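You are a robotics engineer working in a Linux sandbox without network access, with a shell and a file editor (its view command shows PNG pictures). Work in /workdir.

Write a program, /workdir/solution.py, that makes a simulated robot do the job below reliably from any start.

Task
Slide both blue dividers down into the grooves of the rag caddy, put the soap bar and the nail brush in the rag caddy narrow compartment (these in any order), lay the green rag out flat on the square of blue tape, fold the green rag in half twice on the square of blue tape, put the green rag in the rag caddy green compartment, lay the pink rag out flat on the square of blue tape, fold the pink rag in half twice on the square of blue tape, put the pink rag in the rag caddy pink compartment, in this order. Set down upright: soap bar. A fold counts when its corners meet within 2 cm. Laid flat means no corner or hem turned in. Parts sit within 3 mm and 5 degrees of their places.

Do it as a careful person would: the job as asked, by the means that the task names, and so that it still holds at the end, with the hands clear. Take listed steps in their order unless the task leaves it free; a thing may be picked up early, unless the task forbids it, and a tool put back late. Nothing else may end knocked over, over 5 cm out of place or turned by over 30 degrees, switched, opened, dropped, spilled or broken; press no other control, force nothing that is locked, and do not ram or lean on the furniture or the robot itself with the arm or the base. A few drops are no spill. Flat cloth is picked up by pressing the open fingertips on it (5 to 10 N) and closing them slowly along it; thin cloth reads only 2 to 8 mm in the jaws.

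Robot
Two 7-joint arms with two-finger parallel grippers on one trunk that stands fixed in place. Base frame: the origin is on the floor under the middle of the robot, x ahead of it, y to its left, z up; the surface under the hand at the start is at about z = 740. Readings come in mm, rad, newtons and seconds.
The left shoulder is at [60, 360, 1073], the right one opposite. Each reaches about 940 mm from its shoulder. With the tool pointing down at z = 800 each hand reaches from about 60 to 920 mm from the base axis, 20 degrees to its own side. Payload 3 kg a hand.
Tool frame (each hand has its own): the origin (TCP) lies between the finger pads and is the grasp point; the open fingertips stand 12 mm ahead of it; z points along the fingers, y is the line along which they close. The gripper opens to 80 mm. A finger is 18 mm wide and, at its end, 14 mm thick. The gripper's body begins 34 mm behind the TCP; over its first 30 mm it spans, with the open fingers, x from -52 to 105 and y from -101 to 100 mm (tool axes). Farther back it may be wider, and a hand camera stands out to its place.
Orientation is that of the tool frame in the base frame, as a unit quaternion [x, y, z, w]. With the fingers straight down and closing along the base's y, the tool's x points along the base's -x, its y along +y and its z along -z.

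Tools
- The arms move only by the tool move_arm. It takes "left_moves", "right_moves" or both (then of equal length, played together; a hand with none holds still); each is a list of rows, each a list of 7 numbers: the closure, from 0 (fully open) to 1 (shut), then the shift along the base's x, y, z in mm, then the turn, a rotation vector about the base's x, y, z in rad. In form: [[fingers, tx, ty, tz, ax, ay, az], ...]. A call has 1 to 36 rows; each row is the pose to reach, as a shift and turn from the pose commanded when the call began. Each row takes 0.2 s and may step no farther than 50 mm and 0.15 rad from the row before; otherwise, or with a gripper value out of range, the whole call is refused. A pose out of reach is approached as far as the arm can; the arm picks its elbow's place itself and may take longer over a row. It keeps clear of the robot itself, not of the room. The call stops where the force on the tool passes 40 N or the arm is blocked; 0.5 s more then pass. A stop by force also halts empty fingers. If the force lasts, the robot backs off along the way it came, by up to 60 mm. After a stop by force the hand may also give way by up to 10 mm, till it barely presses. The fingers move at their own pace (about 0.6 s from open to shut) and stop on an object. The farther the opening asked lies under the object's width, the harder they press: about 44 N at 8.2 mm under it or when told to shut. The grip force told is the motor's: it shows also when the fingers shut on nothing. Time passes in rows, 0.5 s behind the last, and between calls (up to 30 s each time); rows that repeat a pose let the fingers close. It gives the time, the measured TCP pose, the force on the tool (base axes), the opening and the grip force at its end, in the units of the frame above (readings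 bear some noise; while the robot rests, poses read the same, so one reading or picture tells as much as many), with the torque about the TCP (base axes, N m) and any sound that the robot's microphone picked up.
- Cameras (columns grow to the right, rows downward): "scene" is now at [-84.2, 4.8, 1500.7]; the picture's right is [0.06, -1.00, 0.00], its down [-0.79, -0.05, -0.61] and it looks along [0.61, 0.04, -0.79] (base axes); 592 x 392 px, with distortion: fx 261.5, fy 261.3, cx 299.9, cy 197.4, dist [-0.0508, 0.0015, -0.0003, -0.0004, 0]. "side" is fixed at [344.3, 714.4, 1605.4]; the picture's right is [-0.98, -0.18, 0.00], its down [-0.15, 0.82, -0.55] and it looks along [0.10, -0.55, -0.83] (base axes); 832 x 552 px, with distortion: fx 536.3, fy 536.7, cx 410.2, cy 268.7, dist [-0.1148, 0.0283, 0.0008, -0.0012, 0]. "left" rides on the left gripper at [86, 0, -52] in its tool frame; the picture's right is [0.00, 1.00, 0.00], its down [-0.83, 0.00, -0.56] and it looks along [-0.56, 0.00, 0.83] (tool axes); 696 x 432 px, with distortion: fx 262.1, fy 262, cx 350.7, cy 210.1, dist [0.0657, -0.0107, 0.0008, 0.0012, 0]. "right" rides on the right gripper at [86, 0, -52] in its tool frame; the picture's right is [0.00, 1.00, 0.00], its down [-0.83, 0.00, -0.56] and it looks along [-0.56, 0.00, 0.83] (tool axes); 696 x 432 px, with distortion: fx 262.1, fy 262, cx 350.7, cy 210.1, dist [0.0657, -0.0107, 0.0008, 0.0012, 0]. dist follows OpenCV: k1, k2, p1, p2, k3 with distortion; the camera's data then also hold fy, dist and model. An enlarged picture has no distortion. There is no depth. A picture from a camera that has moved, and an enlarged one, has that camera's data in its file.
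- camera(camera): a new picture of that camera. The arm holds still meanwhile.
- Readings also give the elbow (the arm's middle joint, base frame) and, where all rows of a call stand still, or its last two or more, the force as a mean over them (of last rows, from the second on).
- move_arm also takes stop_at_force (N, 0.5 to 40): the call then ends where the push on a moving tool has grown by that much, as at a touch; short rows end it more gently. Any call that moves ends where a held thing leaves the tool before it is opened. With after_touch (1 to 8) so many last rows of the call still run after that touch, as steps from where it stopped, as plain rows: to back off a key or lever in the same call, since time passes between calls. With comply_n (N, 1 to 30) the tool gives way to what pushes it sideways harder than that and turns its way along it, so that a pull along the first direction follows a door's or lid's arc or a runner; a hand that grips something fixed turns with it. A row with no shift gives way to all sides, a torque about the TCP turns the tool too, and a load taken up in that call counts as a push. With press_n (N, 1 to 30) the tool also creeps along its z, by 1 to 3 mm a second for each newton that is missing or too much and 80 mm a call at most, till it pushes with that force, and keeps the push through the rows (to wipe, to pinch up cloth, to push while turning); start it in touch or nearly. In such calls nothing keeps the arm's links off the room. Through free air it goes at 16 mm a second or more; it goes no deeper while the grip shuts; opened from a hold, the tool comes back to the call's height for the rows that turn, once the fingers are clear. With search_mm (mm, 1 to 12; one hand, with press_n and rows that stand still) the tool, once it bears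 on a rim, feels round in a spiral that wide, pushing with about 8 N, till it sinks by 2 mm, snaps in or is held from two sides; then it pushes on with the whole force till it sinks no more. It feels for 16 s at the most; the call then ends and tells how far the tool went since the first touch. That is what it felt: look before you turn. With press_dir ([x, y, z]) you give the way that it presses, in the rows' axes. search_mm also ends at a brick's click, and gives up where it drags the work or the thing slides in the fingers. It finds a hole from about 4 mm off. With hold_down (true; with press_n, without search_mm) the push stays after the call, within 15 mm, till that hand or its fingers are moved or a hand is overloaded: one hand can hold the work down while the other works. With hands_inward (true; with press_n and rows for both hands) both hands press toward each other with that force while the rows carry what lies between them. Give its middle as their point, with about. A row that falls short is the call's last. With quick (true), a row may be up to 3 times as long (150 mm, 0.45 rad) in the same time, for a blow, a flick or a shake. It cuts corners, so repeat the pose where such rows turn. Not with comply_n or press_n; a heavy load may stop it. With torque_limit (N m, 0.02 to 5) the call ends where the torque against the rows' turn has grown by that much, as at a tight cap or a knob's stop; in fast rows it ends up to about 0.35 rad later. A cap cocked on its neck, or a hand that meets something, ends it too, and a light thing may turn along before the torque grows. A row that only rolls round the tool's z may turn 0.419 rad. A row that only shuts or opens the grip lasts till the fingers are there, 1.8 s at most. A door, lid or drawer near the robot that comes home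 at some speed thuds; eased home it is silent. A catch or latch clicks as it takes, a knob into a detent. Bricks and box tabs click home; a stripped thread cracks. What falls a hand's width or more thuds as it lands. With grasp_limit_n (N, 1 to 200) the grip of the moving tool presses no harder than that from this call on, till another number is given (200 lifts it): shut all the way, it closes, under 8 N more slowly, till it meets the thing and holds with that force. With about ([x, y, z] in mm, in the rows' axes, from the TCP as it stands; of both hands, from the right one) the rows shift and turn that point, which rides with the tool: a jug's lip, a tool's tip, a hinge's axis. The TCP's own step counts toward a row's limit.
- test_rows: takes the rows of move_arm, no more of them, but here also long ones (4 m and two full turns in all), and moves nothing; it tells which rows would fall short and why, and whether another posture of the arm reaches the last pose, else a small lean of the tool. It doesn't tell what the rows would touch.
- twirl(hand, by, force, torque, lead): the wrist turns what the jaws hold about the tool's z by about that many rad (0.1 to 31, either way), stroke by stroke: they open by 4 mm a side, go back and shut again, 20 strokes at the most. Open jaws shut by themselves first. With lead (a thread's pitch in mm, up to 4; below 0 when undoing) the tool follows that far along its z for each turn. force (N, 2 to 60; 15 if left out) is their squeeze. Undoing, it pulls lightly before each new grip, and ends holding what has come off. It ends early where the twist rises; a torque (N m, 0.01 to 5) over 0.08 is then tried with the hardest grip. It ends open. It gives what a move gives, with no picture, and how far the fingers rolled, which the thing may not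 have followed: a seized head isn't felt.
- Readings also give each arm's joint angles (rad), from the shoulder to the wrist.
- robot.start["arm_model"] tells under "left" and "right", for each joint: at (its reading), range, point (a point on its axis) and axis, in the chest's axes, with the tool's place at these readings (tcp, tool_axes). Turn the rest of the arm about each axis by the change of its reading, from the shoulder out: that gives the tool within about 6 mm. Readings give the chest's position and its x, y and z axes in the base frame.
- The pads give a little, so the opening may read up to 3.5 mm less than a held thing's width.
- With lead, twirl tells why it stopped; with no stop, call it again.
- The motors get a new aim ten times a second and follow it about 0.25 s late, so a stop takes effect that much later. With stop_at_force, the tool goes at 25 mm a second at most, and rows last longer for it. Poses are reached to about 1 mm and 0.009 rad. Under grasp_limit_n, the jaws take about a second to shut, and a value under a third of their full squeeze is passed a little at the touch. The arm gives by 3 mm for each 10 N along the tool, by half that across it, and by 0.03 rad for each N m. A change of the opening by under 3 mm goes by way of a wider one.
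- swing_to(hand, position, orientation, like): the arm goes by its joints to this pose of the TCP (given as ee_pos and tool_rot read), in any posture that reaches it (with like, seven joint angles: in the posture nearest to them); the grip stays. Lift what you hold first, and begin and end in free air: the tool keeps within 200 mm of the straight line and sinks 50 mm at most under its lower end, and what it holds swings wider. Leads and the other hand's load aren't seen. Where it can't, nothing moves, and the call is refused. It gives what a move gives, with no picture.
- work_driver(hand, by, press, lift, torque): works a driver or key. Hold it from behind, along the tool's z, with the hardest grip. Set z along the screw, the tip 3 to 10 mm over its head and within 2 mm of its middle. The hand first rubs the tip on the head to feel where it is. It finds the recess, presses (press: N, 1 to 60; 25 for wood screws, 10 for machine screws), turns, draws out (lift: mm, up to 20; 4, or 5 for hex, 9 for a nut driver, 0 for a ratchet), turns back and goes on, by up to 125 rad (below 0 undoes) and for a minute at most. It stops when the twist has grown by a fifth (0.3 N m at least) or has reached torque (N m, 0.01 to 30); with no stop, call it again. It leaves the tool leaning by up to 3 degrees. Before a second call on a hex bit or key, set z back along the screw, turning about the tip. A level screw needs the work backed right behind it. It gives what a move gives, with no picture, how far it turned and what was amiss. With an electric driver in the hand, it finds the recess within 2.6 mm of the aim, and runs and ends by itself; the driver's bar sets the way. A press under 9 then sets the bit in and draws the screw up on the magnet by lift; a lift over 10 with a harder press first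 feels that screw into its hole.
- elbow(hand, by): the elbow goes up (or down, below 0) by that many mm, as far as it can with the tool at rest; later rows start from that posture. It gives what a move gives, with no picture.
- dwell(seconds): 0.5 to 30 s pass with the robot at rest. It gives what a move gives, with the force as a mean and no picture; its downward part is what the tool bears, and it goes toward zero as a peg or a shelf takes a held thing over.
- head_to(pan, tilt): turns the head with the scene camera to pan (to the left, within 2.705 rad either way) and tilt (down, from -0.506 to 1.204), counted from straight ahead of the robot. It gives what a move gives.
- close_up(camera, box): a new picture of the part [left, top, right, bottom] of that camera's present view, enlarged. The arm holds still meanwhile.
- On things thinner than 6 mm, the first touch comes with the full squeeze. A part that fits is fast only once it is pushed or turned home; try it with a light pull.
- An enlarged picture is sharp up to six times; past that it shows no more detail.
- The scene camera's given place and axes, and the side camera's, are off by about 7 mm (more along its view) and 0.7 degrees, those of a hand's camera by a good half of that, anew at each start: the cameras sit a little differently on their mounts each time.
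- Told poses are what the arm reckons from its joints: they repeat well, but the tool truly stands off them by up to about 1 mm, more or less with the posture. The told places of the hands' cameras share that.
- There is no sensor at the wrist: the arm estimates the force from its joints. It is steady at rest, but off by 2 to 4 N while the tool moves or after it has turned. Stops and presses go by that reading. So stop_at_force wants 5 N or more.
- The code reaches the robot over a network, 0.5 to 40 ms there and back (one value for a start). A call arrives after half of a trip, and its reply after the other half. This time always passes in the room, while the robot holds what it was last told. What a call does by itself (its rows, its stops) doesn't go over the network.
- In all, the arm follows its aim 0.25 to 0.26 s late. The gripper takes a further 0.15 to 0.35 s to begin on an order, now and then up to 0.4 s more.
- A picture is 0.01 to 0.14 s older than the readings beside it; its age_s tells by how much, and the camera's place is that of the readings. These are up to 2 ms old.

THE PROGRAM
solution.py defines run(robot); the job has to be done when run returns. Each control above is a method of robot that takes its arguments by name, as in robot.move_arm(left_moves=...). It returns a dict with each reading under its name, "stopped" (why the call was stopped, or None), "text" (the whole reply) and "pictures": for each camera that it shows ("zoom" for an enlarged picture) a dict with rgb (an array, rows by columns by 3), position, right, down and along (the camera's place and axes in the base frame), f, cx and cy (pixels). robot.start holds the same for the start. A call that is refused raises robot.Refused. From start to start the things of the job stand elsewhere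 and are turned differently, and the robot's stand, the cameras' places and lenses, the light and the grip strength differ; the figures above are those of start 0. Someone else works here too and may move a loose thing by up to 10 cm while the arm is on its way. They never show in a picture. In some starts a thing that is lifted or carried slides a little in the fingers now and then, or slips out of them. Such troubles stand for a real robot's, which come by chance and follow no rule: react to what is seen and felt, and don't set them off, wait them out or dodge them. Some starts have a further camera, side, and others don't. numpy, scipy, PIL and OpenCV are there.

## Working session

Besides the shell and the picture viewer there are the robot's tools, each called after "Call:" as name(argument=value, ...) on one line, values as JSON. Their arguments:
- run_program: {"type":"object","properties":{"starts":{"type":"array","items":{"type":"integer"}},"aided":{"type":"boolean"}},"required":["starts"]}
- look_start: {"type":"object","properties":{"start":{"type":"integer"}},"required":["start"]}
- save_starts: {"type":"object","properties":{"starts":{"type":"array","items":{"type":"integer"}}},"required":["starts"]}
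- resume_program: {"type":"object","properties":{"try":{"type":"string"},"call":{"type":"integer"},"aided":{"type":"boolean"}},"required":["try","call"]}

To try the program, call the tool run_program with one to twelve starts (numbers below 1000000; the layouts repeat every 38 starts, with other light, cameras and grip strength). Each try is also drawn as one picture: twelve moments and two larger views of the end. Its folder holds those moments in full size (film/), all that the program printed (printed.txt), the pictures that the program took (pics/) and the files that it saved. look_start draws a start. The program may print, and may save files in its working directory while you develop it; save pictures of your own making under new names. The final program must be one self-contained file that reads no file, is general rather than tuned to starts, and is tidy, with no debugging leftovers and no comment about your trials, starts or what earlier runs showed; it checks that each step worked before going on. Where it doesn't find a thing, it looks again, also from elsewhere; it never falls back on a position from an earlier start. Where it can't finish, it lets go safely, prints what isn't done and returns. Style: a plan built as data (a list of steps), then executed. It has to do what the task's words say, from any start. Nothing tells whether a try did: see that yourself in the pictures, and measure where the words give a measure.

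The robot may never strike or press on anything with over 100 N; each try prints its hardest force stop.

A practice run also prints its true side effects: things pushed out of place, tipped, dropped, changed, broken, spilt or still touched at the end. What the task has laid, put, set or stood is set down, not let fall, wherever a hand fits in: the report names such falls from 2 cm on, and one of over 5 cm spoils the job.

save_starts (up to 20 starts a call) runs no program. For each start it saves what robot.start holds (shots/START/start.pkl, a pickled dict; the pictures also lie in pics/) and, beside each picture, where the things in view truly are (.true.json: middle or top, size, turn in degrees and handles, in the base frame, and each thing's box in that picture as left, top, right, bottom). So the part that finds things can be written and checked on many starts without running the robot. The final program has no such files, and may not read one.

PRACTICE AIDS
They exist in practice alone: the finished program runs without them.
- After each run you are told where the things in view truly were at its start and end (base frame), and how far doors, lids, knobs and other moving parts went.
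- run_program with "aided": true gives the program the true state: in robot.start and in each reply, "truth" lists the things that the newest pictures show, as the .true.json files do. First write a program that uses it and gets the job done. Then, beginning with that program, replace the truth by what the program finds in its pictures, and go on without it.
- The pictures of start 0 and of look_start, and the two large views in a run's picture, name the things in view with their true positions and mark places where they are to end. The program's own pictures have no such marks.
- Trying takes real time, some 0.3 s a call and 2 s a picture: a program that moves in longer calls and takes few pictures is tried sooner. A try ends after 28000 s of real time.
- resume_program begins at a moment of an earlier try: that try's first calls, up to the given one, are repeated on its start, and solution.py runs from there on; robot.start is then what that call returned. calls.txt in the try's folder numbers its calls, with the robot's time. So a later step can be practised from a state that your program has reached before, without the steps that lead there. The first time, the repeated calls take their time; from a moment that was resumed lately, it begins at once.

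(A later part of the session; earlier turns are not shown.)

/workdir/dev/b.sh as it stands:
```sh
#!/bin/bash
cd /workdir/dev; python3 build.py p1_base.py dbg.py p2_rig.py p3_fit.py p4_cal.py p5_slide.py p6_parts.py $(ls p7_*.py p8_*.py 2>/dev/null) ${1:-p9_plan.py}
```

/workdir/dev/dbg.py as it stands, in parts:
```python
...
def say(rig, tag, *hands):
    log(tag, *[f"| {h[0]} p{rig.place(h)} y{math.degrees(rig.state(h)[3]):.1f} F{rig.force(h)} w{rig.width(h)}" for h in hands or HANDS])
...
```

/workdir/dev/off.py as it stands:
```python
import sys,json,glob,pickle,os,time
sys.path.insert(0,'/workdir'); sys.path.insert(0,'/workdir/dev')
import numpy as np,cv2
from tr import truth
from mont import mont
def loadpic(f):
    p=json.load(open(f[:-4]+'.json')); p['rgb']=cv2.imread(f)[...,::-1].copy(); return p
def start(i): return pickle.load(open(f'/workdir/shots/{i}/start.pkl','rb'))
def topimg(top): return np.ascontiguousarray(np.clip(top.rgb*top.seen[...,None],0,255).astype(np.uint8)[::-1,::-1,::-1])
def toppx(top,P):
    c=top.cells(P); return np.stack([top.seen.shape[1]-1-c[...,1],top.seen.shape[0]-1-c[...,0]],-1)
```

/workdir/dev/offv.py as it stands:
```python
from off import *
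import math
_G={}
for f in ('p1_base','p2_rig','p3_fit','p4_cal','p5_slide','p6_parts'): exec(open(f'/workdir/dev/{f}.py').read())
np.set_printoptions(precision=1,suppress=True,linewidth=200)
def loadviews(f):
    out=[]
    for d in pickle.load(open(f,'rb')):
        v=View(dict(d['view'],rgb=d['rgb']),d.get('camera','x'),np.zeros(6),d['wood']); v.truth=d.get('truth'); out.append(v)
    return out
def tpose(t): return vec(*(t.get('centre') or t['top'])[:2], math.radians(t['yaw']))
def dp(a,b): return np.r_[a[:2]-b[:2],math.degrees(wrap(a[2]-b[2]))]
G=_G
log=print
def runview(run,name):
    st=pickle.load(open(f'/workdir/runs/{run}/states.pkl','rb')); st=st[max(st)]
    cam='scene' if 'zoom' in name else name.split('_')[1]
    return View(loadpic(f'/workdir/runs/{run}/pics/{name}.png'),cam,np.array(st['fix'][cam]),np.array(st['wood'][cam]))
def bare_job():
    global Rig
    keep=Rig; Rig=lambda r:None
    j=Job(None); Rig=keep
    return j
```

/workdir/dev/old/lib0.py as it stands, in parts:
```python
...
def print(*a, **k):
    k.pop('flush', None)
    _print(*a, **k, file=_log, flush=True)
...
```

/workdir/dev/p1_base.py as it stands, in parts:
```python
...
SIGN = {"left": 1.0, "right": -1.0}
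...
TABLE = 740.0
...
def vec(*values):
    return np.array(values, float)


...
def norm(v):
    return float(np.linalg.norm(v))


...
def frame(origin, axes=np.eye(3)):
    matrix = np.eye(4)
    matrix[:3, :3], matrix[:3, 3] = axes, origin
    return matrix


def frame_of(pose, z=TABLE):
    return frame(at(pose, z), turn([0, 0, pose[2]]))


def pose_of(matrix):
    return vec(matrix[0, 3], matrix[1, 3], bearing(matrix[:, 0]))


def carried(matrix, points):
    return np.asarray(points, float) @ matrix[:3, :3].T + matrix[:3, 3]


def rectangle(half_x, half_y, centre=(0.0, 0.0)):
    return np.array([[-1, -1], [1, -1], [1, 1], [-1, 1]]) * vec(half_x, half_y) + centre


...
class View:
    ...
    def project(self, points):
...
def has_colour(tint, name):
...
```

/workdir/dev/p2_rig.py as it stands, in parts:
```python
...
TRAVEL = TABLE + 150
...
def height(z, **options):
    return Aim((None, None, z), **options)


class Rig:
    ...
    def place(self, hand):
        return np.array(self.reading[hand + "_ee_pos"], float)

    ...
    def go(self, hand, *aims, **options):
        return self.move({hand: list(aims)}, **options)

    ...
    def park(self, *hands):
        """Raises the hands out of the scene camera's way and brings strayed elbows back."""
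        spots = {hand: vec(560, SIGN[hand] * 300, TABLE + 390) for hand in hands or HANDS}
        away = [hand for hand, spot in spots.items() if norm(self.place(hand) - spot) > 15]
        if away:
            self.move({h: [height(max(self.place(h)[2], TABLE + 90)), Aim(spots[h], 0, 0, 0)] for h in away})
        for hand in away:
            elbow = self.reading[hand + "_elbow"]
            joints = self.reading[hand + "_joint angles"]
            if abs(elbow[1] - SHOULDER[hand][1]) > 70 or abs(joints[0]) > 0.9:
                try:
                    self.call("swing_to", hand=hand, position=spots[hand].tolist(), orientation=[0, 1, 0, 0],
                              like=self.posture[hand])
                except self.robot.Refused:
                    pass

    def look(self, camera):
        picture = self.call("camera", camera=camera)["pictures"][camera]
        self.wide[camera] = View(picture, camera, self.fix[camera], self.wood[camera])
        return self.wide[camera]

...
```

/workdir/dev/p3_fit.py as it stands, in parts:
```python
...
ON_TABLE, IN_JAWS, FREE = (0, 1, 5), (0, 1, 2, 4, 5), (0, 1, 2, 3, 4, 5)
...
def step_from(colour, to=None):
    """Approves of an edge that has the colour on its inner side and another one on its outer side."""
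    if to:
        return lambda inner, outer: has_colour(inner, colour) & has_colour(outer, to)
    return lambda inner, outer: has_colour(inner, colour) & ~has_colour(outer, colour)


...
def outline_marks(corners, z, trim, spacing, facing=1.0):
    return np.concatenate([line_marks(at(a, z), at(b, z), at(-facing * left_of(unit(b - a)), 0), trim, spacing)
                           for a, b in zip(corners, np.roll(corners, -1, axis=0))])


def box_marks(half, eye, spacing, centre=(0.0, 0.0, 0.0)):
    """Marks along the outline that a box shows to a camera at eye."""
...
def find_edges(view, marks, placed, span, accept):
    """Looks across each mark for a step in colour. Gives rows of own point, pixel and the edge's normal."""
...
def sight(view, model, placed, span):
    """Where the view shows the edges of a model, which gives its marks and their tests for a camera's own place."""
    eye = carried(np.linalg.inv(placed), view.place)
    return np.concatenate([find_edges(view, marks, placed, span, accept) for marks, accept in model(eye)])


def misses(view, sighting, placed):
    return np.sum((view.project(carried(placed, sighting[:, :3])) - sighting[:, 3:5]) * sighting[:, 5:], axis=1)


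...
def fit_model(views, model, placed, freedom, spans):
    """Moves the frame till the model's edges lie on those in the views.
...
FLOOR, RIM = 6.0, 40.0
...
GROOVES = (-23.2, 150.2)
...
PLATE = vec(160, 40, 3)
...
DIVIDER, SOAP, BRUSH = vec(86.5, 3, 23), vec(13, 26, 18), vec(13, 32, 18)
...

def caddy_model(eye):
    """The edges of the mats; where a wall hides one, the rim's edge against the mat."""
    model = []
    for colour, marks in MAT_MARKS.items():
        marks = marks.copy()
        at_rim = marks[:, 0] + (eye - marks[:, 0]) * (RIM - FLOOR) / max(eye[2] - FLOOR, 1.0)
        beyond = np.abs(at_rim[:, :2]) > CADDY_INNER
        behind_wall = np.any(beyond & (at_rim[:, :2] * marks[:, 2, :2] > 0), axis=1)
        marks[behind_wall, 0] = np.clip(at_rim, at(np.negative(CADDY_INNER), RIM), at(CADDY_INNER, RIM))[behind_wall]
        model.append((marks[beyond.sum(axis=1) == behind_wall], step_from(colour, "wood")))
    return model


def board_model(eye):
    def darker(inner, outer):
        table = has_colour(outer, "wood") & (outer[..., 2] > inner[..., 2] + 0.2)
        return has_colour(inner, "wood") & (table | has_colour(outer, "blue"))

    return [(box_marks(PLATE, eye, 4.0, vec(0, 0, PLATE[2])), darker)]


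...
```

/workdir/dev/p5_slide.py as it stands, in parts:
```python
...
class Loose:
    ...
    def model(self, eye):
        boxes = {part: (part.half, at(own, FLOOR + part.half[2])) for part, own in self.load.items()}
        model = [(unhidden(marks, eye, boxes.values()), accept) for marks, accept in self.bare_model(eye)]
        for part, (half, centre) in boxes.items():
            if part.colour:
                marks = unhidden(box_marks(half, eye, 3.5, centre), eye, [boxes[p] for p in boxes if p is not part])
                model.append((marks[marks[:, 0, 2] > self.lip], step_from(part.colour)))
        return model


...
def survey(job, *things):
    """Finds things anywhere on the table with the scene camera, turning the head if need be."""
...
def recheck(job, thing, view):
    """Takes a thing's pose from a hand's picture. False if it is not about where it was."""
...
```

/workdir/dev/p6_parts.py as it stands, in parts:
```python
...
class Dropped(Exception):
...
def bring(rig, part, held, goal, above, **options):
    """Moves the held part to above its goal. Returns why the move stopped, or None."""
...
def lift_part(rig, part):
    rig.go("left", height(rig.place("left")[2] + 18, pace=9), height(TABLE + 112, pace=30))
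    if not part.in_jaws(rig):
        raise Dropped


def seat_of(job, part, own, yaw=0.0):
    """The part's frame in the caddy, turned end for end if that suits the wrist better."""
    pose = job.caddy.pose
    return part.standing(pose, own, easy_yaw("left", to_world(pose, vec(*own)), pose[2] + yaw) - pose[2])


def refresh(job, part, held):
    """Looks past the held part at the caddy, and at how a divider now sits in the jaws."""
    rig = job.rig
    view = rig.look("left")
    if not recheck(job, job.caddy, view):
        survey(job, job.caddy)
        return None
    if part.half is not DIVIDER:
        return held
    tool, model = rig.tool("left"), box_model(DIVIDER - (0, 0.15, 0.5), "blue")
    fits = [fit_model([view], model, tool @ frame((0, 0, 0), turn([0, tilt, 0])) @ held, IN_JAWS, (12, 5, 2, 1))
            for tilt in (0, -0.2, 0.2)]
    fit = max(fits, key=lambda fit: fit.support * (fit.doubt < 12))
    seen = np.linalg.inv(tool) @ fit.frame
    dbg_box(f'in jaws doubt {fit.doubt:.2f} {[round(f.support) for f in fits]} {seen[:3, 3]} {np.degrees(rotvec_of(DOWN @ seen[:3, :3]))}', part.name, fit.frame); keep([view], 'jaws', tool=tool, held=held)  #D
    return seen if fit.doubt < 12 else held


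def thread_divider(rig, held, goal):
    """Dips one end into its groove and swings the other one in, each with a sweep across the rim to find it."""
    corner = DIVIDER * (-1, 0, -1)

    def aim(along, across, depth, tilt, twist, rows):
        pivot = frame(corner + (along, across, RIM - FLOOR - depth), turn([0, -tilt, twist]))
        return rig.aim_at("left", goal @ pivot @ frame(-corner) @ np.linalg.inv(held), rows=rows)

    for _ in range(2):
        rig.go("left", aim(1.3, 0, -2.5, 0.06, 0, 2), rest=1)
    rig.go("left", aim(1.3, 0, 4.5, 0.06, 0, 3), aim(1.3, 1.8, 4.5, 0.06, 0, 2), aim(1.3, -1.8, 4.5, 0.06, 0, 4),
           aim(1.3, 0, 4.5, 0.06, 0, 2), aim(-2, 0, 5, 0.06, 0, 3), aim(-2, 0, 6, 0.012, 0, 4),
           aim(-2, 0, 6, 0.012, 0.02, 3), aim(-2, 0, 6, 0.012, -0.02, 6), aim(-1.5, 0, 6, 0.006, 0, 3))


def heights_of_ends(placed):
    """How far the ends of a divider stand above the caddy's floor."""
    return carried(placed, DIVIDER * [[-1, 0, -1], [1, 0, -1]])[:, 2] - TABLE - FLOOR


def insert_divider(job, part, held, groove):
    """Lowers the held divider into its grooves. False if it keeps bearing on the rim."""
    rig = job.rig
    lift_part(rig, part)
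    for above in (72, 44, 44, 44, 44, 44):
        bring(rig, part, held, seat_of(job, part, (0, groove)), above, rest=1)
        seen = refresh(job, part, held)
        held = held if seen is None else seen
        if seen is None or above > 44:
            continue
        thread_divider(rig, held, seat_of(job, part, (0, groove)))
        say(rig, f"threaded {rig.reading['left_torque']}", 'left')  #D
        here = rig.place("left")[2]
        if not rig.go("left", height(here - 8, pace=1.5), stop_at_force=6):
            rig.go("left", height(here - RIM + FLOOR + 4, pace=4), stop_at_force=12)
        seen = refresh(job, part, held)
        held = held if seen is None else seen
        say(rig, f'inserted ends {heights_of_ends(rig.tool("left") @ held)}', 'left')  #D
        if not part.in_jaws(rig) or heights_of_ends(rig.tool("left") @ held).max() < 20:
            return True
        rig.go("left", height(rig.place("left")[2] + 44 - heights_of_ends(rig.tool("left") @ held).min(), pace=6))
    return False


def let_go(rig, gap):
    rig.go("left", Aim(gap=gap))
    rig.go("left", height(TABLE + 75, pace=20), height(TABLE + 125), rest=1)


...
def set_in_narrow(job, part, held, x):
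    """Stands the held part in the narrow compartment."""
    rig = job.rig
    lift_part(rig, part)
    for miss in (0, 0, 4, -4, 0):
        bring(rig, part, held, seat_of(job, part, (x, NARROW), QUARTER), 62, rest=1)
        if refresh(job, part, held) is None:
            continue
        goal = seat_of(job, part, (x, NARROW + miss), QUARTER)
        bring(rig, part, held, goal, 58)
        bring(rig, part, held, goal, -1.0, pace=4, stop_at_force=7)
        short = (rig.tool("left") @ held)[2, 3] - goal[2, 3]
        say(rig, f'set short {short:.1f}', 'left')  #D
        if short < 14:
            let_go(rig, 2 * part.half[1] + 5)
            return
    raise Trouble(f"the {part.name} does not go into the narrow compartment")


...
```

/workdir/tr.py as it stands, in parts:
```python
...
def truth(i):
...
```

```bash
cd /workdir/dev; grep -E "in jaws|threaded|inserted|STOP" ../runs/033_start8/log.txt | head -6 | cut -c1-170; python3 - <<'E'
s=open('p2_rig.py').read()
s=s.replace("vec(560, SIGN[hand] * 300, TABLE + 390)","vec(490, SIGN[hand] * 370, TABLE + 390)")
s=s.replace("height(max(self.place(h)[2], TABLE + 90))","height(max(self.place(h)[2], TRAVEL))")
open('p2_rig.py','w').write(s)
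s=open('p3_fit.py').read()
s=s.replace('''def caddy_model(eye):
    """The edges of the mats; where a wall hides one, the rim's edge against the mat."""
    model = []
''','''def darker_wood(inner, outer):
    return has_colour(inner, "wood") & has_colour(outer, "wood") & (outer[..., 2] > inner[..., 2] + 0.2)


def caddy_model(eye):
    """The edges of the mats, or of the rim where it hides them, and the mouth of a groove right under the camera."""
    model = []
    for side, y in itertools.product((-1, 1), GROOVES):
        if norm(eye[:2] - (85 * side, y)) < 30 and eye[2] < RIM + 110:
            marks = outline_marks(rectangle(2, 3.5, (85 * side, y)), RIM, 1.2, 0.25)
            model.append((marks[marks[:, 2, 0] * side > -0.5], darker_wood))
''')
s=s.replace('''    def darker(inner, outer):
        table = has_colour(outer, "wood") & (outer[..., 2] > inner[..., 2] + 0.2)
        return has_colour(inner, "wood") & (table | has_colour(outer, "blue"))

    return [(box_marks(PLATE, eye, 4.0, vec(0, 0, PLATE[2])), darker)]
''','''    def on_table_or_tape(inner, outer):
        return darker_wood(inner, outer) | step_from("wood", "blue")(inner, outer)

    return [(box_marks(PLATE, eye, 4.0, vec(0, 0, PLATE[2])), on_table_or_tape)]
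''')
open('p3_fit.py','w').write(s)
s=open('p6_parts.py').read()
a=s.index("    for _ in range(2):\n        rig.go(\"left\", aim(1.3"); b=s.index("def heights_of_ends")
s=s[:a]+'''    for _ in range(2):
        rig.go("left", aim(0.5, 0, -2.5, 0.06, 0, 2), rest=1)
    rig.go("left", aim(0.5, 0, 4, 0.06, 0, 3), aim(0.5, 1.8, 4, 0.06, 0, 2), aim(0.5, -1.8, 4, 0.06, 0, 4),
           aim(0.5, 0, 4, 0.06, 0, 2), aim(-1.8, 0, 6, 0.06, 0, 3), aim(-1.8, 0, 7, 0.016, 0, 4),
           aim(-1.8, 0, 7, 0.016, 0.02, 3), aim(-1.8, 0, 7, 0.016, -0.02, 6), aim(-1.3, 0, 7, 0.008, 0, 3))


'''+s[b:]
a=s.index("def insert_divider"); b=s.index("def let_go")
s=s[:a]+'''def insert_divider(job, part, held, groove):
    """Lowers the held divider into its grooves. False if it keeps bearing on the rim."""
    rig = job.rig
    lift_part(rig, part)
    for _ in range(5):
        for above in (72, 46):
            bring(rig, part, held, seat_of(job, part, (0, groove)) @ frame((6, 0, 0)), above, rest=1)
            held = refresh(job, part, held)
        goal = seat_of(job, part, (0, groove))
        thread_divider(rig, held, goal)
        say(rig, f"threaded {rig.reading['left_torque']}", 'left')  #D
        here = rig.place("left")[2]
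        if not rig.go("left", height(here - 8, pace=1.5), stop_at_force=7):
            rig.go("left", height(here - RIM + FLOOR + 5, pace=4), stop_at_force=12)
        short = (rig.tool("left") @ held)[2, 3] - goal[2, 3]
        say(rig, f'inserted short {short:.1f}', 'left')  #D
        if short < 8:
            return True
        rig.go("left", height(here + 35, pace=8))
    return False


'''+s[b:]
a=s.index("def refresh"); b=s.index("    tool, model = rig.tool")
s=s[:a]+'''def refresh(job, part, held):
    """Looks past the held part at the caddy, and at how a divider now sits in the jaws."""
    rig = job.rig
    view = rig.look("left")
    if not recheck(job, job.caddy, view):
        offset = np.linalg.inv(frame_of(job.caddy.pose)) @ rig.tool("left")
        survey(job, job.caddy)
        tool = frame_of(job.caddy.pose) @ offset
        bring(rig, part, np.eye(4), tool, 40)
        bring(rig, part, np.eye(4), tool, 0, rest=1)
        view = rig.look("left")
        recheck(job, job.caddy, view)
    if part.half is not DIVIDER:
        return held
'''+s[b:]
s=s.replace('''        if refresh(job, part, held) is None:
            continue
''','''        refresh(job, part, held)
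''')
open('p6_parts.py','w').write(s)
E
cat > t_b.py <<'E'
from offv import *
import glob
job=bare_job()
for run,k,load in (('033_start5','k02',0),('033_start5','k05',1),('033_start5','k06',1),('033_start5','k07',1),('033_start1','k06',1),('033_start11','k02',0),('033_start11','k06',1),('033_start4','k06',1)):
    f=f'/workdir/runs/{run}/{k}_jaws.pkl'
    raw=pickle.load(open(f,'rb')); v=loadviews(f)[0]
    t=tpose(v.truth['rag caddy']); job.caddy.load={job.dividers[0]:(0,GROOVES[0])} if load else {}
    f=fit_model([v],job.caddy.model,frame_of(t+(1,1,0)),ON_TABLE,(14,5,2))
    eye=carried(np.linalg.inv(f.frame),v.place); parts=[]
    for m,a in job.caddy.model(eye):
        s=find_edges(v,m,f.frame,2,a); r=misses(v,s,f.frame) if len(s) else np.zeros(1); parts.append((len(m),len(s),round(float(np.median(r)),1),round(float(np.median(abs(r))),1)))
    print(run,k,dp(pose_of(f.frame),t),round(f.doubt,2),G['fit'],parts)
E
python3 t_b.py; ./b.sh
```

```text
110s c55 in jaws doubt 2.49 [127, 127, 127] [-14.9  -0.3  28.9] [-0.   2.4 -0.1] divider (151, 156, 0.12) [467.3 411.6 823.1] tilt 2.1 err [ 0.3 -0.4  1.1] true tilt 2
111s c57 in jaws doubt 2.46 [128, 128, 129] [-15.   -0.2  28.7] [-0.1  2.4 -0.1] divider (151, 156, 0.1) [467.6 412.  813.4] tilt 0.1 err [-0.4  0.   0.4] true tilt 0
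120s c60 threaded [0.28, -0.07, 0.41] | l p[449.6 408.3 825.6] y13.7 F[ 0.9 -1.6  1.5] w4.6
124s c62    STOP in row 6 (left hand): the force on the tool changed by as much as w
124s c63 in jaws doubt 2.98 [82, 27, 82] [-23.   -0.2  29.8] [-0.1  4.   0. ] divider (125, 145, 0.41) [473.2 413.7 769.3] tilt 1.5 err [8.2 1.7 0.3] true tilt 0
124s c63 inserted ends [ 2.5 -1.8] | l p[449.5 408.2 798.1] y13.8 F[-0.1  1.  -2.2] w4.6
033_start5 k02 [-0.8  1.1  0.2] 0.51 (242, 246, 0.32) [(33, 23, 0.2, 0.2), (151, 89, 0.1, 0.3), (151, 131, 0.1, 0.3)]
033_start5 k05 [-0.3  1.3  0.1] 1.12 (132, 143, 0.52) [(83, 1, -1.3, 1.3), (152, 110, -0.0, 0.4), (58, 29, 1.1, 1.1)]
033_start5 k06 [0.2 1.4 0.5] 1.53 (105, 144, 0.76) [(33, 33, -5.7, 5.7), (68, 0, 0.0, 0.0), (151, 89, 0.7, 0.7), (58, 19, 1.2, 1.2)]
033_start5 k07 [-0.7  1.8 -0.4] 0.83 (142, 142, 0.24) [(33, 33, 0.1, 0.2), (69, 0, 0.0, 0.0), (151, 88, 0.2, 0.2), (58, 18, 1.1, 1.1)]
033_start1 k06 [ 2.7  0.2 -0.2] 1.2 (107, 129, 0.44) [(33, 0, 0.0, 0.0), (74, 0, 0.0, 0.0), (151, 102, 0.2, 0.3), (58, 24, 2.2, 2.2)]
033_start11 k02 [-1.  -1.3 -0.1] 0.49 (205, 212, 0.32) [(33, 29, 0.4, 0.4), (152, 87, -0.1, 0.2), (152, 93, 0.1, 0.4)]
033_start11 k06 [-1.7 -1.5 -0.7] 1.5 (89, 130, 0.53) [(33, 28, -6.9, 6.9), (72, 0, 0.0, 0.0), (152, 86, 0.0, 0.3), (58, 15, 0.9, 0.9)]
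033_start4 k06 [ 1.5 -1.  -0.2] 1.47 (98, 146, 0.92) [(33, 30, -2.9, 2.9), (73, 0, 0.0, 0.0), (151, 92, -0.1, 0.9), (58, 21, 0.7, 0.7)]
1346 lines
```

```bash
cd /workdir/dev; cat > t_b.py <<'E'
from offv import *
job=bare_job(); ims=[]
for run,k in (('033_start11','k06'),('033_start4','k06'),('033_start1','k06')):
    v=loadviews(f'/workdir/runs/{run}/{k}_jaws.pkl')[0]
    t=tpose(v.truth['rag caddy']); job.caddy.load={job.dividers[0]:(0,GROOVES[0])}
    f=fit_model([v],job.caddy.model,frame_of(t+(1,1,0)),ON_TABLE,(14,5,2))
    im=cv2.resize(v.rgb.astype(np.uint8)[...,::-1],None,fx=3,fy=3,interpolation=cv2.INTER_CUBIC)
    s=sight(v,job.caddy.model,f.frame,2)
    for p in s[:,3:5]: cv2.circle(im,tuple(np.rint(p*3+1).astype(int).tolist()),1,(0,255,0),-1)
    for p in v.project(carried(f.frame,s[:,:3])): cv2.circle(im,tuple(np.rint(p*3+1).astype(int).tolist()),1,(0,0,255),-1)
    ims.append(im[:480,850:1300])
cv2.imwrite('/tmp/m.png',np.hstack(ims))
E
python3 t_b.py
```

```text
(no output)
```

View /tmp/m.png

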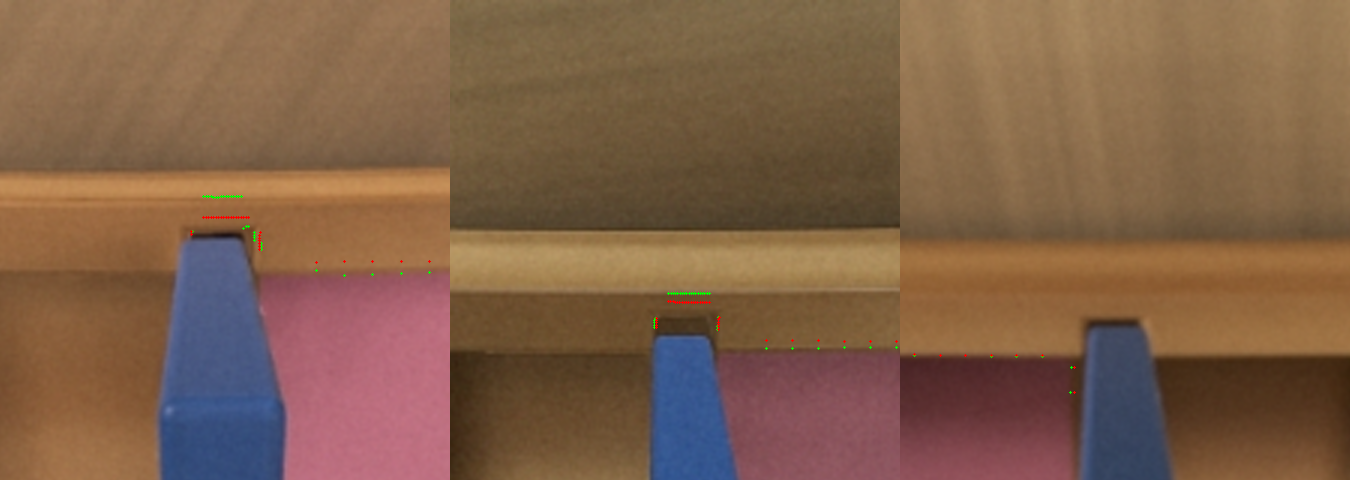

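```bash
cd /workdir/dev; python3 - <<'E'
s=open('p3_fit.py').read()
s=s.replace("model.append((marks[marks[:, 2, 0] * side > -0.5], darker_wood))","model.append((marks[np.abs(marks[:, 2, 1]) > 0.5], darker_wood))")
s=s.replace("RIM, 1.2, 0.25)","RIM, 1.0, 0.15)")
open('p3_fit.py','w').write(s)
s=open('p5_slide.py').read()
s=s.replace("box_marks(half, eye, 3.5, centre)","box_marks(half - 0.4, eye, 3.5, centre)")
open('p5_slide.py','w').write(s)
E
./b.sh
ls old; cat old/elib.py
```

```text
1346 lines
col.py
crop4.py
dbg.py
e1.py
e10.py
e11.py
e12.py
e13.py
e14.py
e15.py
e16.py
e17.py
e18.py
e19.py
e2.py
e20.py
e21.py
e22.py
e3.py
e4.py
e5.py
e6.py
e7.py
e8.py
e9.py
elib.py
lib0.py
p1_base.py
p2_rig.py
p3_fit.py
p4_cal.py
plan_view.py


RAG = 260.0
def park_aim(rig, hand):
    return Aim((560, SIGN[hand] * 300, rig.table + 390), yaw=0, pitch=0, roll=0)

def setup(rig):
    T = spot_square(rig.wide['scene'], rig.table)
    views = []
    for dx, dy, dz, yaw in ((-110, 150, 300, -0.3), (0, 170, 260, -1.57), (130, 170, 220, -2.6)):
        rig.move({h: [Aim((max(T[0] + dx, 340), T[1] + SIGN[h] * dy, rig.table + dz), yaw=SIGN[h] * yaw, gap=80)] for h in HANDS}, rest=1)
        views += [rig.look(h) for h in HANDS]
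    rig.move({h: [park_aim(rig, h)] for h in HANDS})
    rig.look('scene')
    scene = rig.zoom('scene', to_world(T, np.c_[rectangle(200, 200), np.full(4, rig.table)]))
    T = calibrate(rig, views + [scene], T)
    return T

class Outline:
    def __init__(self, top, mask):
        self.top, self.mask = top, mask
        contour = max(cv2.findContours(mask.astype(np.uint8), cv2.RETR_EXTERNAL, cv2.CHAIN_APPROX_NONE)[0], key=len)
        pts = top.world(ndimage.gaussian_filter1d(contour[:, 0, ::-1].astype(float), 1.0, axis=0, mode='wrap'))
        if cv2.contourArea(pts.astype(np.float32), True) < 0: pts = pts[::-1]
        closed = np.r_[pts, pts[:1]]
        s = np.r_[0, np.cumsum(np.linalg.norm(np.diff(closed, axis=0), axis=1))]
        t = np.arange(0, s[-1], 2.0)
        self.points = np.stack([np.interp(t, s, closed[:, k]) for k in (0, 1)], -1)
        self.body = top.grid[mask]
        self.area = mask.sum() * top.step ** 2
        self.centre = self.body.mean(axis=0)
    def inward(self, p, radius=40):
        near = self.body[np.linalg.norm(self.body - p, axis=1) < radius]
        return unit(near.mean(axis=0) - p)
    def walk(self, i, mm):
        return self.points[(i + int(round(mm / 2))) % len(self.points)]

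def see_rag(rig, T, colour, low=(-240, -500), high=(330, 260)):
    low, high = T[:2] + low, T[:2] + high
    view = rig.zoom('scene', np.c_[rectangle(*(high - low) / 2, (high + low) / 2), np.full(4, rig.table)])
    top = TopView(view, low, high, rig.table + 2, 1.25)
    mask = top.mask(colour)
    C = _G['truth']['rag caddy']
    mask &= ~top.filled(to_world(vec(*C['centre'][:2], math.radians(C['yaw'])), rectangle(100, 210)))
    mask = ndimage.binary_opening(mask, iterations=1)
    lab, n = ndimage.label(mask)
    mask = ndimage.binary_fill_holes(lab == 1 + np.argmax(np.bincount(lab.ravel())[1:]))
    true_rag(colour)
    return Outline(top, mask)

def pinch(rig, grips, gap=32, z=0.5):
    h0 = rig.table + TIP
    rig.move({h: [Aim(at(p, max(h0 + 90, min(rig.place(h)[2], h0 + 150))), yaw=y, pitch=0, gap=gap), Aim(at(p, h0 + 15))] for h, (p, y) in grips.items()})
    rig.move({h: [Aim(at(p, h0 + z), yaw=y, pace=8)] for h, (p, y) in grips.items()})
    say(rig, 'down', *grips)
    rig.move({h: [Aim(gap=0)] for h in grips})
    say(rig, 'pinched', *grips)

def release(rig, hands, gap=32):
    rig.move({h: [Aim(gap=gap)] for h in hands})
    rig.move({h: [Aim((None, None, rig.table + 70), pace=30), park_aim(rig, h)] for h in hands})


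def other(h): return 'left' if h == 'right' else 'right'
def facing(h): return -SIGN[h] * math.pi / 2

def rig_resume(robot):
    rig = Rig(robot)
    for c in ('left', 'right', 'scene'):
        rig.wood.setdefault(c, vec(0.17, -0.31))
    return rig

def peek(rig, colour, centre, half=180, z=None):
    rig.look('scene')
    rig.zoom('scene', np.c_[rectangle(half, half, centre[:2]), np.full(4, z or rig.table)])
    return true_rag(colour)

def fingers(rig, *hands):
    for h in hands:
        rig.look(h)
        rig.zoom(h, rig.place(h) + np.array([[a, b, c] for a in (-35, 35) for b in (-35, 35) for c in (-15, 15)]))
```

```bash
cd /workdir/dev; cat old/e5.py; echo -------; cat old/e14.py
```

```text
def other(h): return 'left' if h == 'right' else 'right'
HANG_Z = 1275.0
def hang_xy(holder): return vec(520, SIGN[holder] * 45)
def facing(h): return -SIGN[h] * math.pi / 2

def scan(rig, holder, colour, z, n, step):
    free = other(holder); H = hang_xy(holder)
    y0 = facing(holder) - SIGN[holder] * 0.0 - step * (n - 1) / 2
    rig.move({holder: [Aim(), Aim(at(H, HANG_Z), yaw=y0, pitch=0)], free: [Aim((520, SIGN[free] * 230, 1120), yaw=facing(free), gap=80), Aim((H[0], H[1] + SIGN[free] * 250, z), pitch=-1.2)]}, rest=3)
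    say(rig, 'scan')
    out = []
    for k in range(n):
        if k: rig.go(holder, Aim(yaw=y0 + k * step, rows=4), rest=1)
        v = rig.look(free)
        out.append(dict(rgb=v.rgb.astype(np.uint8), view=dict(position=v.place, right=v.axes[0], down=v.axes[1], along=v.axes[2], f=v.focal[0], fy=v.focal[1], cx=v.centre[0], cy=v.centre[1], dist=v.dist), wood=v.wood, state=rig.state(holder), colour=colour, truth=_G['truth'][colour + ' rag']))
    _G['n'] += 1
    pickle.dump(out, open(f'scan{_G["n"]}.pkl', 'wb'))
    return true_rag(colour)

def take(rig, holder, colour, k, inset, lift):
    free = other(holder); H = hang_xy(holder)
    c = np.array(_G['truth'][colour + ' rag']['own_corners'])[k]
    want = SIGN[free] * math.pi / 2
    y = rig.state(holder)[3] + want - bearing(c[:2] - H)
    y = easy_yaw(holder, H, y, 2 * math.pi)
    rig.go(holder, Aim(yaw=y), rest=4)
    rig.look(free); c = true_rag(colour)[k]
    p = c + vec(0, -SIGN[free] * inset, lift)
    rig.go(free, Aim(p + vec(0, SIGN[free] * 90, 0), pitch=-1.57), Aim(p, pace=25))
    rig.look(free)
    rig.go(free, Aim(gap=0)); say(rig, 'took')
    rig.look(free); true_rag(colour)
    return p

def run(robot):
    dbg_truth(robot.start)
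    rig = Rig(robot)
    T = setup(rig)
    colour = 'green' if abs(T[0] - 490) < 20 else 'pink'
    o = see_rag(rig, T, colour)
    ok = np.array([reach_of('right', p) > 320 and p[1] > T[1] - 380 for p in o.points])
    tip = o.points[np.argmax(np.linalg.norm(o.points - o.centre, axis=1) * ok)]
    d = o.inward(tip); g = tip + 17 * d
    pinch(rig, {'right': (g, easy_yaw('right', g, bearing(d)))}, gap=40, z=2)
    rig.go('right', Aim(at((g + hang_xy('right')) / 2, 1100)))
    c = scan(rig, 'right', colour, 1010, 6, 0.5)
    k = int(np.argmin(c[:, 2]))
    take(rig, 'right', colour, k, 0, 16)
    rig.go('right', Aim((520, -150, 1230), gap=0), Aim((520, -170, 1230), gap=80, rows=3), Aim((520, -280, 1200), yaw=1.57))
    rig.go('left', Aim((520, 45, 1150)))
    c = scan(rig, 'left', colour, 1010, 10, 0.5)
    H = hang_xy('left')
    k2 = max([(k + 1) % 4, (k + 3) % 4], key=lambda j: norm(c[j, :2] - (H + c[(k + 2) % 4, :2]) / 2))
    p = take(rig, 'left', colour, k2, 12, 10)
    span = norm(p - rig.place('left')); log('span', span)
    z = 1100
    rig.move({'left': [Aim((600, T[1] + span / 2 - 25, 1200), yaw=-1.57), Aim((620, T[1] + span / 2, z))], 'right': [Aim((600, T[1] - span / 2 + 45, 1080), pitch=-0.8), Aim((620, T[1] - span / 2, z), pitch=0)]}, rest=3)
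    say(rig, 'spread')
    rig.zoom('scene', np.array([[620, T[1] - 200, 1130], [620, T[1] + 200, 820]])); true_rag(colour)
    x0, x1 = T[0] + 215, T[0] - 112
    rig.move({h: [Aim((x0, None, 740 + 275)), Aim(rows=2), Aim((x0 - 110, None, 740 + 215), pace=40), Aim((x1 + 10, None, 740 + 22), pace=40), Aim((x1, None, 740 + 14), pace=10)] for h in HANDS})
    say(rig, 'laid')
    for h in HANDS: rig.look(h)
    release(rig, HANDS)
    say(rig, 'parked')
    o = see_rag(rig, T, colour)
    dbg_top(o.top, f'laid {o.area / RAG ** 2:.2f}', [o.points], [], colour)
-------


def touch_z(rig, pitch):
    return rig.table + TIP * math.cos(pitch) + 9 * abs(math.sin(pitch))

def run(robot):
    rig = rig_resume(robot)
    T = vec(490, -40)
    for k in range(3):
        c = peek(rig, 'green', T)[:, :2]
        d = [norm(c[0] - c[2]), norm(c[1] - c[3])]
        log('diagonals', d)
        if abs(d[0] - d[1]) < 3: break
        i = int(np.argmin(d))
        ends = sorted([c[i], c[i + 2]], key=lambda p: -p[1])
        e = unit(ends[0] - ends[1])
        pull = abs(d[0] - d[1]) / 4 + 2
        P = {h: p - SIGN[h] * 24 * e for h, p in zip(HANDS, ends)}
        rig.move({h: [Aim(at(P[h], 830), yaw=facing(h), gap=6), Aim(at(P[h], 768)), Aim(at(P[h], 752), pace=8)] for h in HANDS}, rest=1)
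        say(rig, 'pressed')
        rig.move({h: [Aim(at(P[h] + SIGN[h] * pull * e, 752), pace=3)] for h in HANDS}, rest=1)
        say(rig, 'pulled'); rig.look('left'); true_rag('green')
        rig.move({h: [Aim((None, None, 800), pace=20), park_aim(rig, h)] for h in HANDS})
    c = peek(rig, 'green', T)[:, :2]
    m = {'left': (c[0] + c[1]) / 2, 'right': (c[2] + c[3]) / 2}
    e = unit(m['left'] - m['right'])
    P = {h: m[h] - SIGN[h] * 18 * e for h in HANDS}
    span = norm(P['left'] - P['right'])
    rig.move({h: [Aim(at(P[h], 820), yaw=facing(h) + wrap(bearing(e) - math.pi / 2), gap=30), Aim(at(P[h], 768)), Aim(at(P[h], 752), pace=6)] for h in P}, rest=1)
    rig.move({h: [Aim(gap=0)] for h in HANDS}, rest=2); say(rig, 'pinched')
    rig.move({h: [Aim((None, None, 800), pace=25), Aim((None, None, 895), pace=40), Aim((T[0] + 160, T[1] + SIGN[h] * span / 2, 890), yaw=facing(h))] for h in HANDS})
    rig.move({h: [Aim((None, None, 872)), Aim((T[0] + 60, None, 825), pace=30), Aim((T[0] - 45, None, 772), pace=30), Aim((T[0] - 55, None, 765), pace=10)] for h in HANDS})
    rig.move({h: [Aim(gap=20)] for h in HANDS})
    rig.move({h: [Aim((T[0] - 75, None, 790), pace=15), Aim((None, None, 860))] for h in HANDS})
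    rig.look('left')
    rig.move({h: [park_aim(rig, h)] for h in HANDS})
    c = peek(rig, 'green', T)[:, :2]
    log('FOLD1 miss', c[0] - c[1], c[3] - c[2])
```

```bash
cd /workdir/dev; cat t_hull.py; echo ------; cat old/e21.py; echo -----; cat old/e19.py; ls ../runs/006*/scan*.pkl ../runs/006*/d*.jpg
```

```text
from offv import *
def hull(shots, colour):
    step=3.0
    axis=np.arange(-135,136,step); zs=np.arange(-390,-100,step)
    cells=np.stack(np.meshgrid(axis,axis,zs,indexing='ij'),-1).reshape(-1,3)
    for view,pose,z in shots:
        mask=has_colour(view.tint(cv2.GaussianBlur(view.rgb,(0,0),0.7)),colour)
        mask=ndimage.binary_fill_holes(ndimage.binary_closing(mask,iterations=2))
        gap=ndimage.distance_transform_edt(~mask)
        px=view.project(to_world(pose,cells)+vec(0,0,z))
        near=ndimage.map_coordinates(gap,px.T[::-1],order=1,cval=99)
        cells=cells[near<2.5]
    return cells
ims=[]
for f in sorted(glob.glob('/workdir/runs/006_start*/scan*.pkl')):
    vs=loadviews(f); D=pickle.load(open(f,'rb'))
    t=time.time()
    shots=[(v,vec(d['state'][0],d['state'][1],d['state'][3]),d['state'][2]) for v,d in zip(vs,D)]
    c=hull(shots[:6],D[0]['colour'])
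    tr=[]
    for s,d in zip(shots,D):
        k=np.array(d['truth']['own_corners']); k=k[np.argmin(k[:,2])]; tr.append(to_own(s[1],k)-vec(0,0,s[2]))
    tr=np.array(tr)
    if not len(c): print(f,'empty'); continue
    z0=c[:,2].min(); tip=c[c[:,2]<z0+4].mean(0)
    print(f[14:],len(c),round(time.time()-t,2),tip.round(),tr.mean(0).round(),np.ptp(tr,axis=0).round())
    im=np.zeros((91,91,3),np.uint8)
    for dz,col in ((90,(60,60,60)),(60,(0,0,255)),(36,(0,255,0)),(18,(255,0,0)),(3,(255,255,255))):
        s=c[np.abs(c[:,2]-z0-dz)<1]; ij=np.rint((s[:,:2]+135)/3).astype(int); im[ij[:,0],ij[:,1]]=col
    im[45,45]=(0,255,255)
    ims.append(cv2.resize(im,None,fx=3,fy=3,interpolation=cv2.INTER_NEAREST))
mont(ims,6,273,label=False)
------


def run(robot):
    rig = rig_resume(robot)
    rig.gap = {h: 0.0 for h in HANDS}; rig.yaw['right'] = math.pi
    def see(tag):
        rig.look('right'); c = true_rag('green'); log(tag, 'miss', np.linalg.norm(c[:, None] - c[None], axis=2).max().round(1), (c - c[1]).astype(int).tolist(), c[1])
    def go(path, **k): rig.move({h: [Aim((None, y, z), roll=-SIGN[h] * r, pace=p) for y, z, r, p in path] for h in HANDS}, **k)
    for name, path in (('shallow', ((-170, 872, 0, 25), (-20, 842, 0, 25), (40, 810, 0, 25), (70, 772, 0, 25))),
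                       ('shallow fast', ((-170, 872, 0, 49), (-20, 842, 0, 49), (40, 810, 0, 49), (70, 772, 0, 25))),
                       ('shallow roll', ((-170, 874, 0.5, 25), (-20, 842, 0.5, 25), (40, 810, 0.45, 25), (70, 772, 0.1, 25))),
                       ('plain', ((-130, 872, 0, 25), (-30, 825, 0, 25), (70, 772, 0, 25)))):
        go([(path[0][0], 888, path[0][2], 30)], rest=2); see('hang')
        go(path); see(name)
        go([(30, 820, 0, 25), (-40, 888, 0, 30)])
-----


def run(robot):
    rig = rig_resume(robot)
    rig.yaw['right'] = math.pi
    T = vec(490, -40); h = 'left'
    off = {'left': -44, 'right': 44}
    def see(tag):
        rig.look(h); c = true_rag('green'); log(tag, 'miss', np.linalg.norm(c[:, None] - c[None], axis=2).max().round(1), c - c[1]) if False else log(tag, 'miss', np.linalg.norm(c[:, None] - c[None], axis=2).max().round(1), (c - c[1]).astype(int).tolist())
    rig.gap = {k: 0.0 for k in HANDS}
    y = T[1] + 45
    rig.move({k: [Aim((None, y + dy, z), roll=-SIGN[k] * r, pace=p) for dy, z, r, p in ((-175, 885, PRE, 30), (-165, 866, PRE, 30), (-90, 830, PRE, 25), (-45, 800, PRE, 25), (-10, 775, 0.2, 20), (0, 768, 0.1, 10))] for k in HANDS})
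    see('laid'); say(rig, 'laid')
    rig.move({k: [Aim(gap=24)] for k in HANDS}); rig.move({k: [Aim((None, None, 820), pitch=-0.38, roll=0, pace=20)] for k in HANDS}); see('folded')
    rig.move({k: [Aim((T[0] + 2 * off[k], T[1] + 50 + SIGN[k] * 150, 930)), park_aim(rig, k)] for k in HANDS})
    rig.look('scene')
    o = see_rag(rig, T, 'green')
    front = np.percentile(o.body[:, 1], 99.5); x = o.centre[0]
    log('front', front, x)
    p = vec(x, front + 6.5 + CLEAR - GAP / 2)
    rig.go(h, Aim(at(p, 820), yaw=0, roll=TILT, gap=GAP), Aim(at(p, 775))); see('before')
    rig.go(h, Aim(at(p, ZP), pace=6), rest=1); say(rig, 'down', h); rig.look(h)
    rig.go(h, Aim(gap=0)); say(rig, 'pinched', h); see('pinched')
    t = _G['truth']['rag caddy green compartment']; q = vec(*t['top'][:2]); yaw = math.radians(t['yaw'])
    u = heading(yaw); u = u if u[1] > 0 else -u
    rig.go(h, Aim((None, p[1] - 30, 820), roll=0, pace=25), Aim((None, p[1] - 60, 905), pace=30), Aim(at(q - 135 * u, 895), yaw=bearing(u) - math.pi / 2), rest=2)
    see('hang')
    rig.go(h, *[Aim(at(q + s * u, z), pace=20, roll=r) for s, z, r in ((-110, 885, -ROLL), (-40, 845, -ROLL), (20, 825, -ROLL))]); see('over')
    rig.go(h, *[Aim(at(q + s * u, z), pace=20, roll=r) for s, z, r in ((58, 800, 0), (60, 772, 0))])
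    say(rig, 'in', h); see('in')
    rig.go(h, Aim(at(q + 54 * u, 772), gap=18)); rig.go(h, Aim((None, None, 830), pace=25)); see('free'); rig.go(h, park_aim(rig, h))
    c = peek(rig, 'green', q, 110)
../runs/006_start1/d03_laid.jpg
../runs/006_start1/scan1.pkl
../runs/006_start1/scan2.pkl
../runs/006_start12/d03_laid.jpg
../runs/006_start12/scan1.pkl
../runs/006_start12/scan2.pkl
../runs/006_start13/d03_laid.jpg
../runs/006_start13/scan1.pkl
../runs/006_start13/scan2.pkl
../runs/006_start50/d03_laid.jpg
../runs/006_start50/scan1.pkl
../runs/006_start50/scan2.pkl
../runs/006_start6/d03_laid.jpg
../runs/006_start6/scan1.pkl
../runs/006_start6/scan2.pkl
../runs/006_start7/d03_laid.jpg
../runs/006_start7/scan1.pkl
../runs/006_start7/scan2.pkl
```

```bash
cd /workdir/dev; python3 - <<'E'
from offv import *
ims=[]
for s in (1,7,12):
    for k in (1,2):
        vs=loadviews(f'/workdir/runs/006_start{s}/scan{k}.pkl')
        ims+=[np.ascontiguousarray(v.rgb.astype(np.uint8)[:,200:500,::-1]) for v in vs[:6:2]]
rows=[np.hstack(ims[i*6:i*6+6]) for i in range(3)]
cv2.imwrite('/tmp/m.png',cv2.resize(np.vstack(rows),None,fx=0.75,fy=0.75,interpolation=cv2.INTER_AREA))
E
grep -h TRUE ../runs/006_start7/log.txt | cut -c1-200
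```

```text
[12s c13 r17]       TRUE pink [[591, -467, 741], [577, -343, 742], [569, -385, 743], [483, -537, 741]] sides [125, 43, 175, 129] open 0.36 top 790.0
[34s c29 r43]       TRUE pink [[591, -467, 741], [591, -342, 741], [585, -385, 743], [477, -534, 741]] sides [125, 43, 184, 132] open 0.35 top 790.0
[41s c31 r48]       TRUE pink [[591, -467, 741], [591, -342, 741], [585, -385, 743], [477, -534, 741]] sides [125, 43, 184, 132] open 0.35 top 790.0
[45s c35 r52]       TRUE pink [[591, -467, 741], [591, -342, 741], [585, -385, 743], [477, -534, 741]] sides [125, 43, 184, 132] open 0.35 top 790.0
[73s c57 r81]       TRUE pink [[591, -467, 741], [591, -342, 741], [585, -385, 743], [477, -534, 741]] sides [125, 43, 184, 132] open 0.35 top 790.0
[74s c59 r83]       TRUE pink [[591, -467, 741], [591, -342, 741], [585, -385, 743], [477, -534, 741]] sides [125, 43, 184, 132] open 0.35 top 790.0
[78s c63 r88]       TRUE pink [[591, -467, 741], [591, -342, 741], [585, -385, 743], [477, -534, 741]] sides [125, 43, 184, 132] open 0.35 top 790.0
[78s c65 r89]       TRUE pink [[591, -467, 741], [591, -342, 741], [585, -385, 743], [477, -534, 741]] sides [125, 43, 184, 132] open 0.35 top 790.0
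[87s c71 r104]       TRUE pink [[591, -473, 741], [596, -348, 741], [572, -396, 743], [477, -534, 741]] sides [125, 54, 168, 129] open 0.37 top 790.0
```

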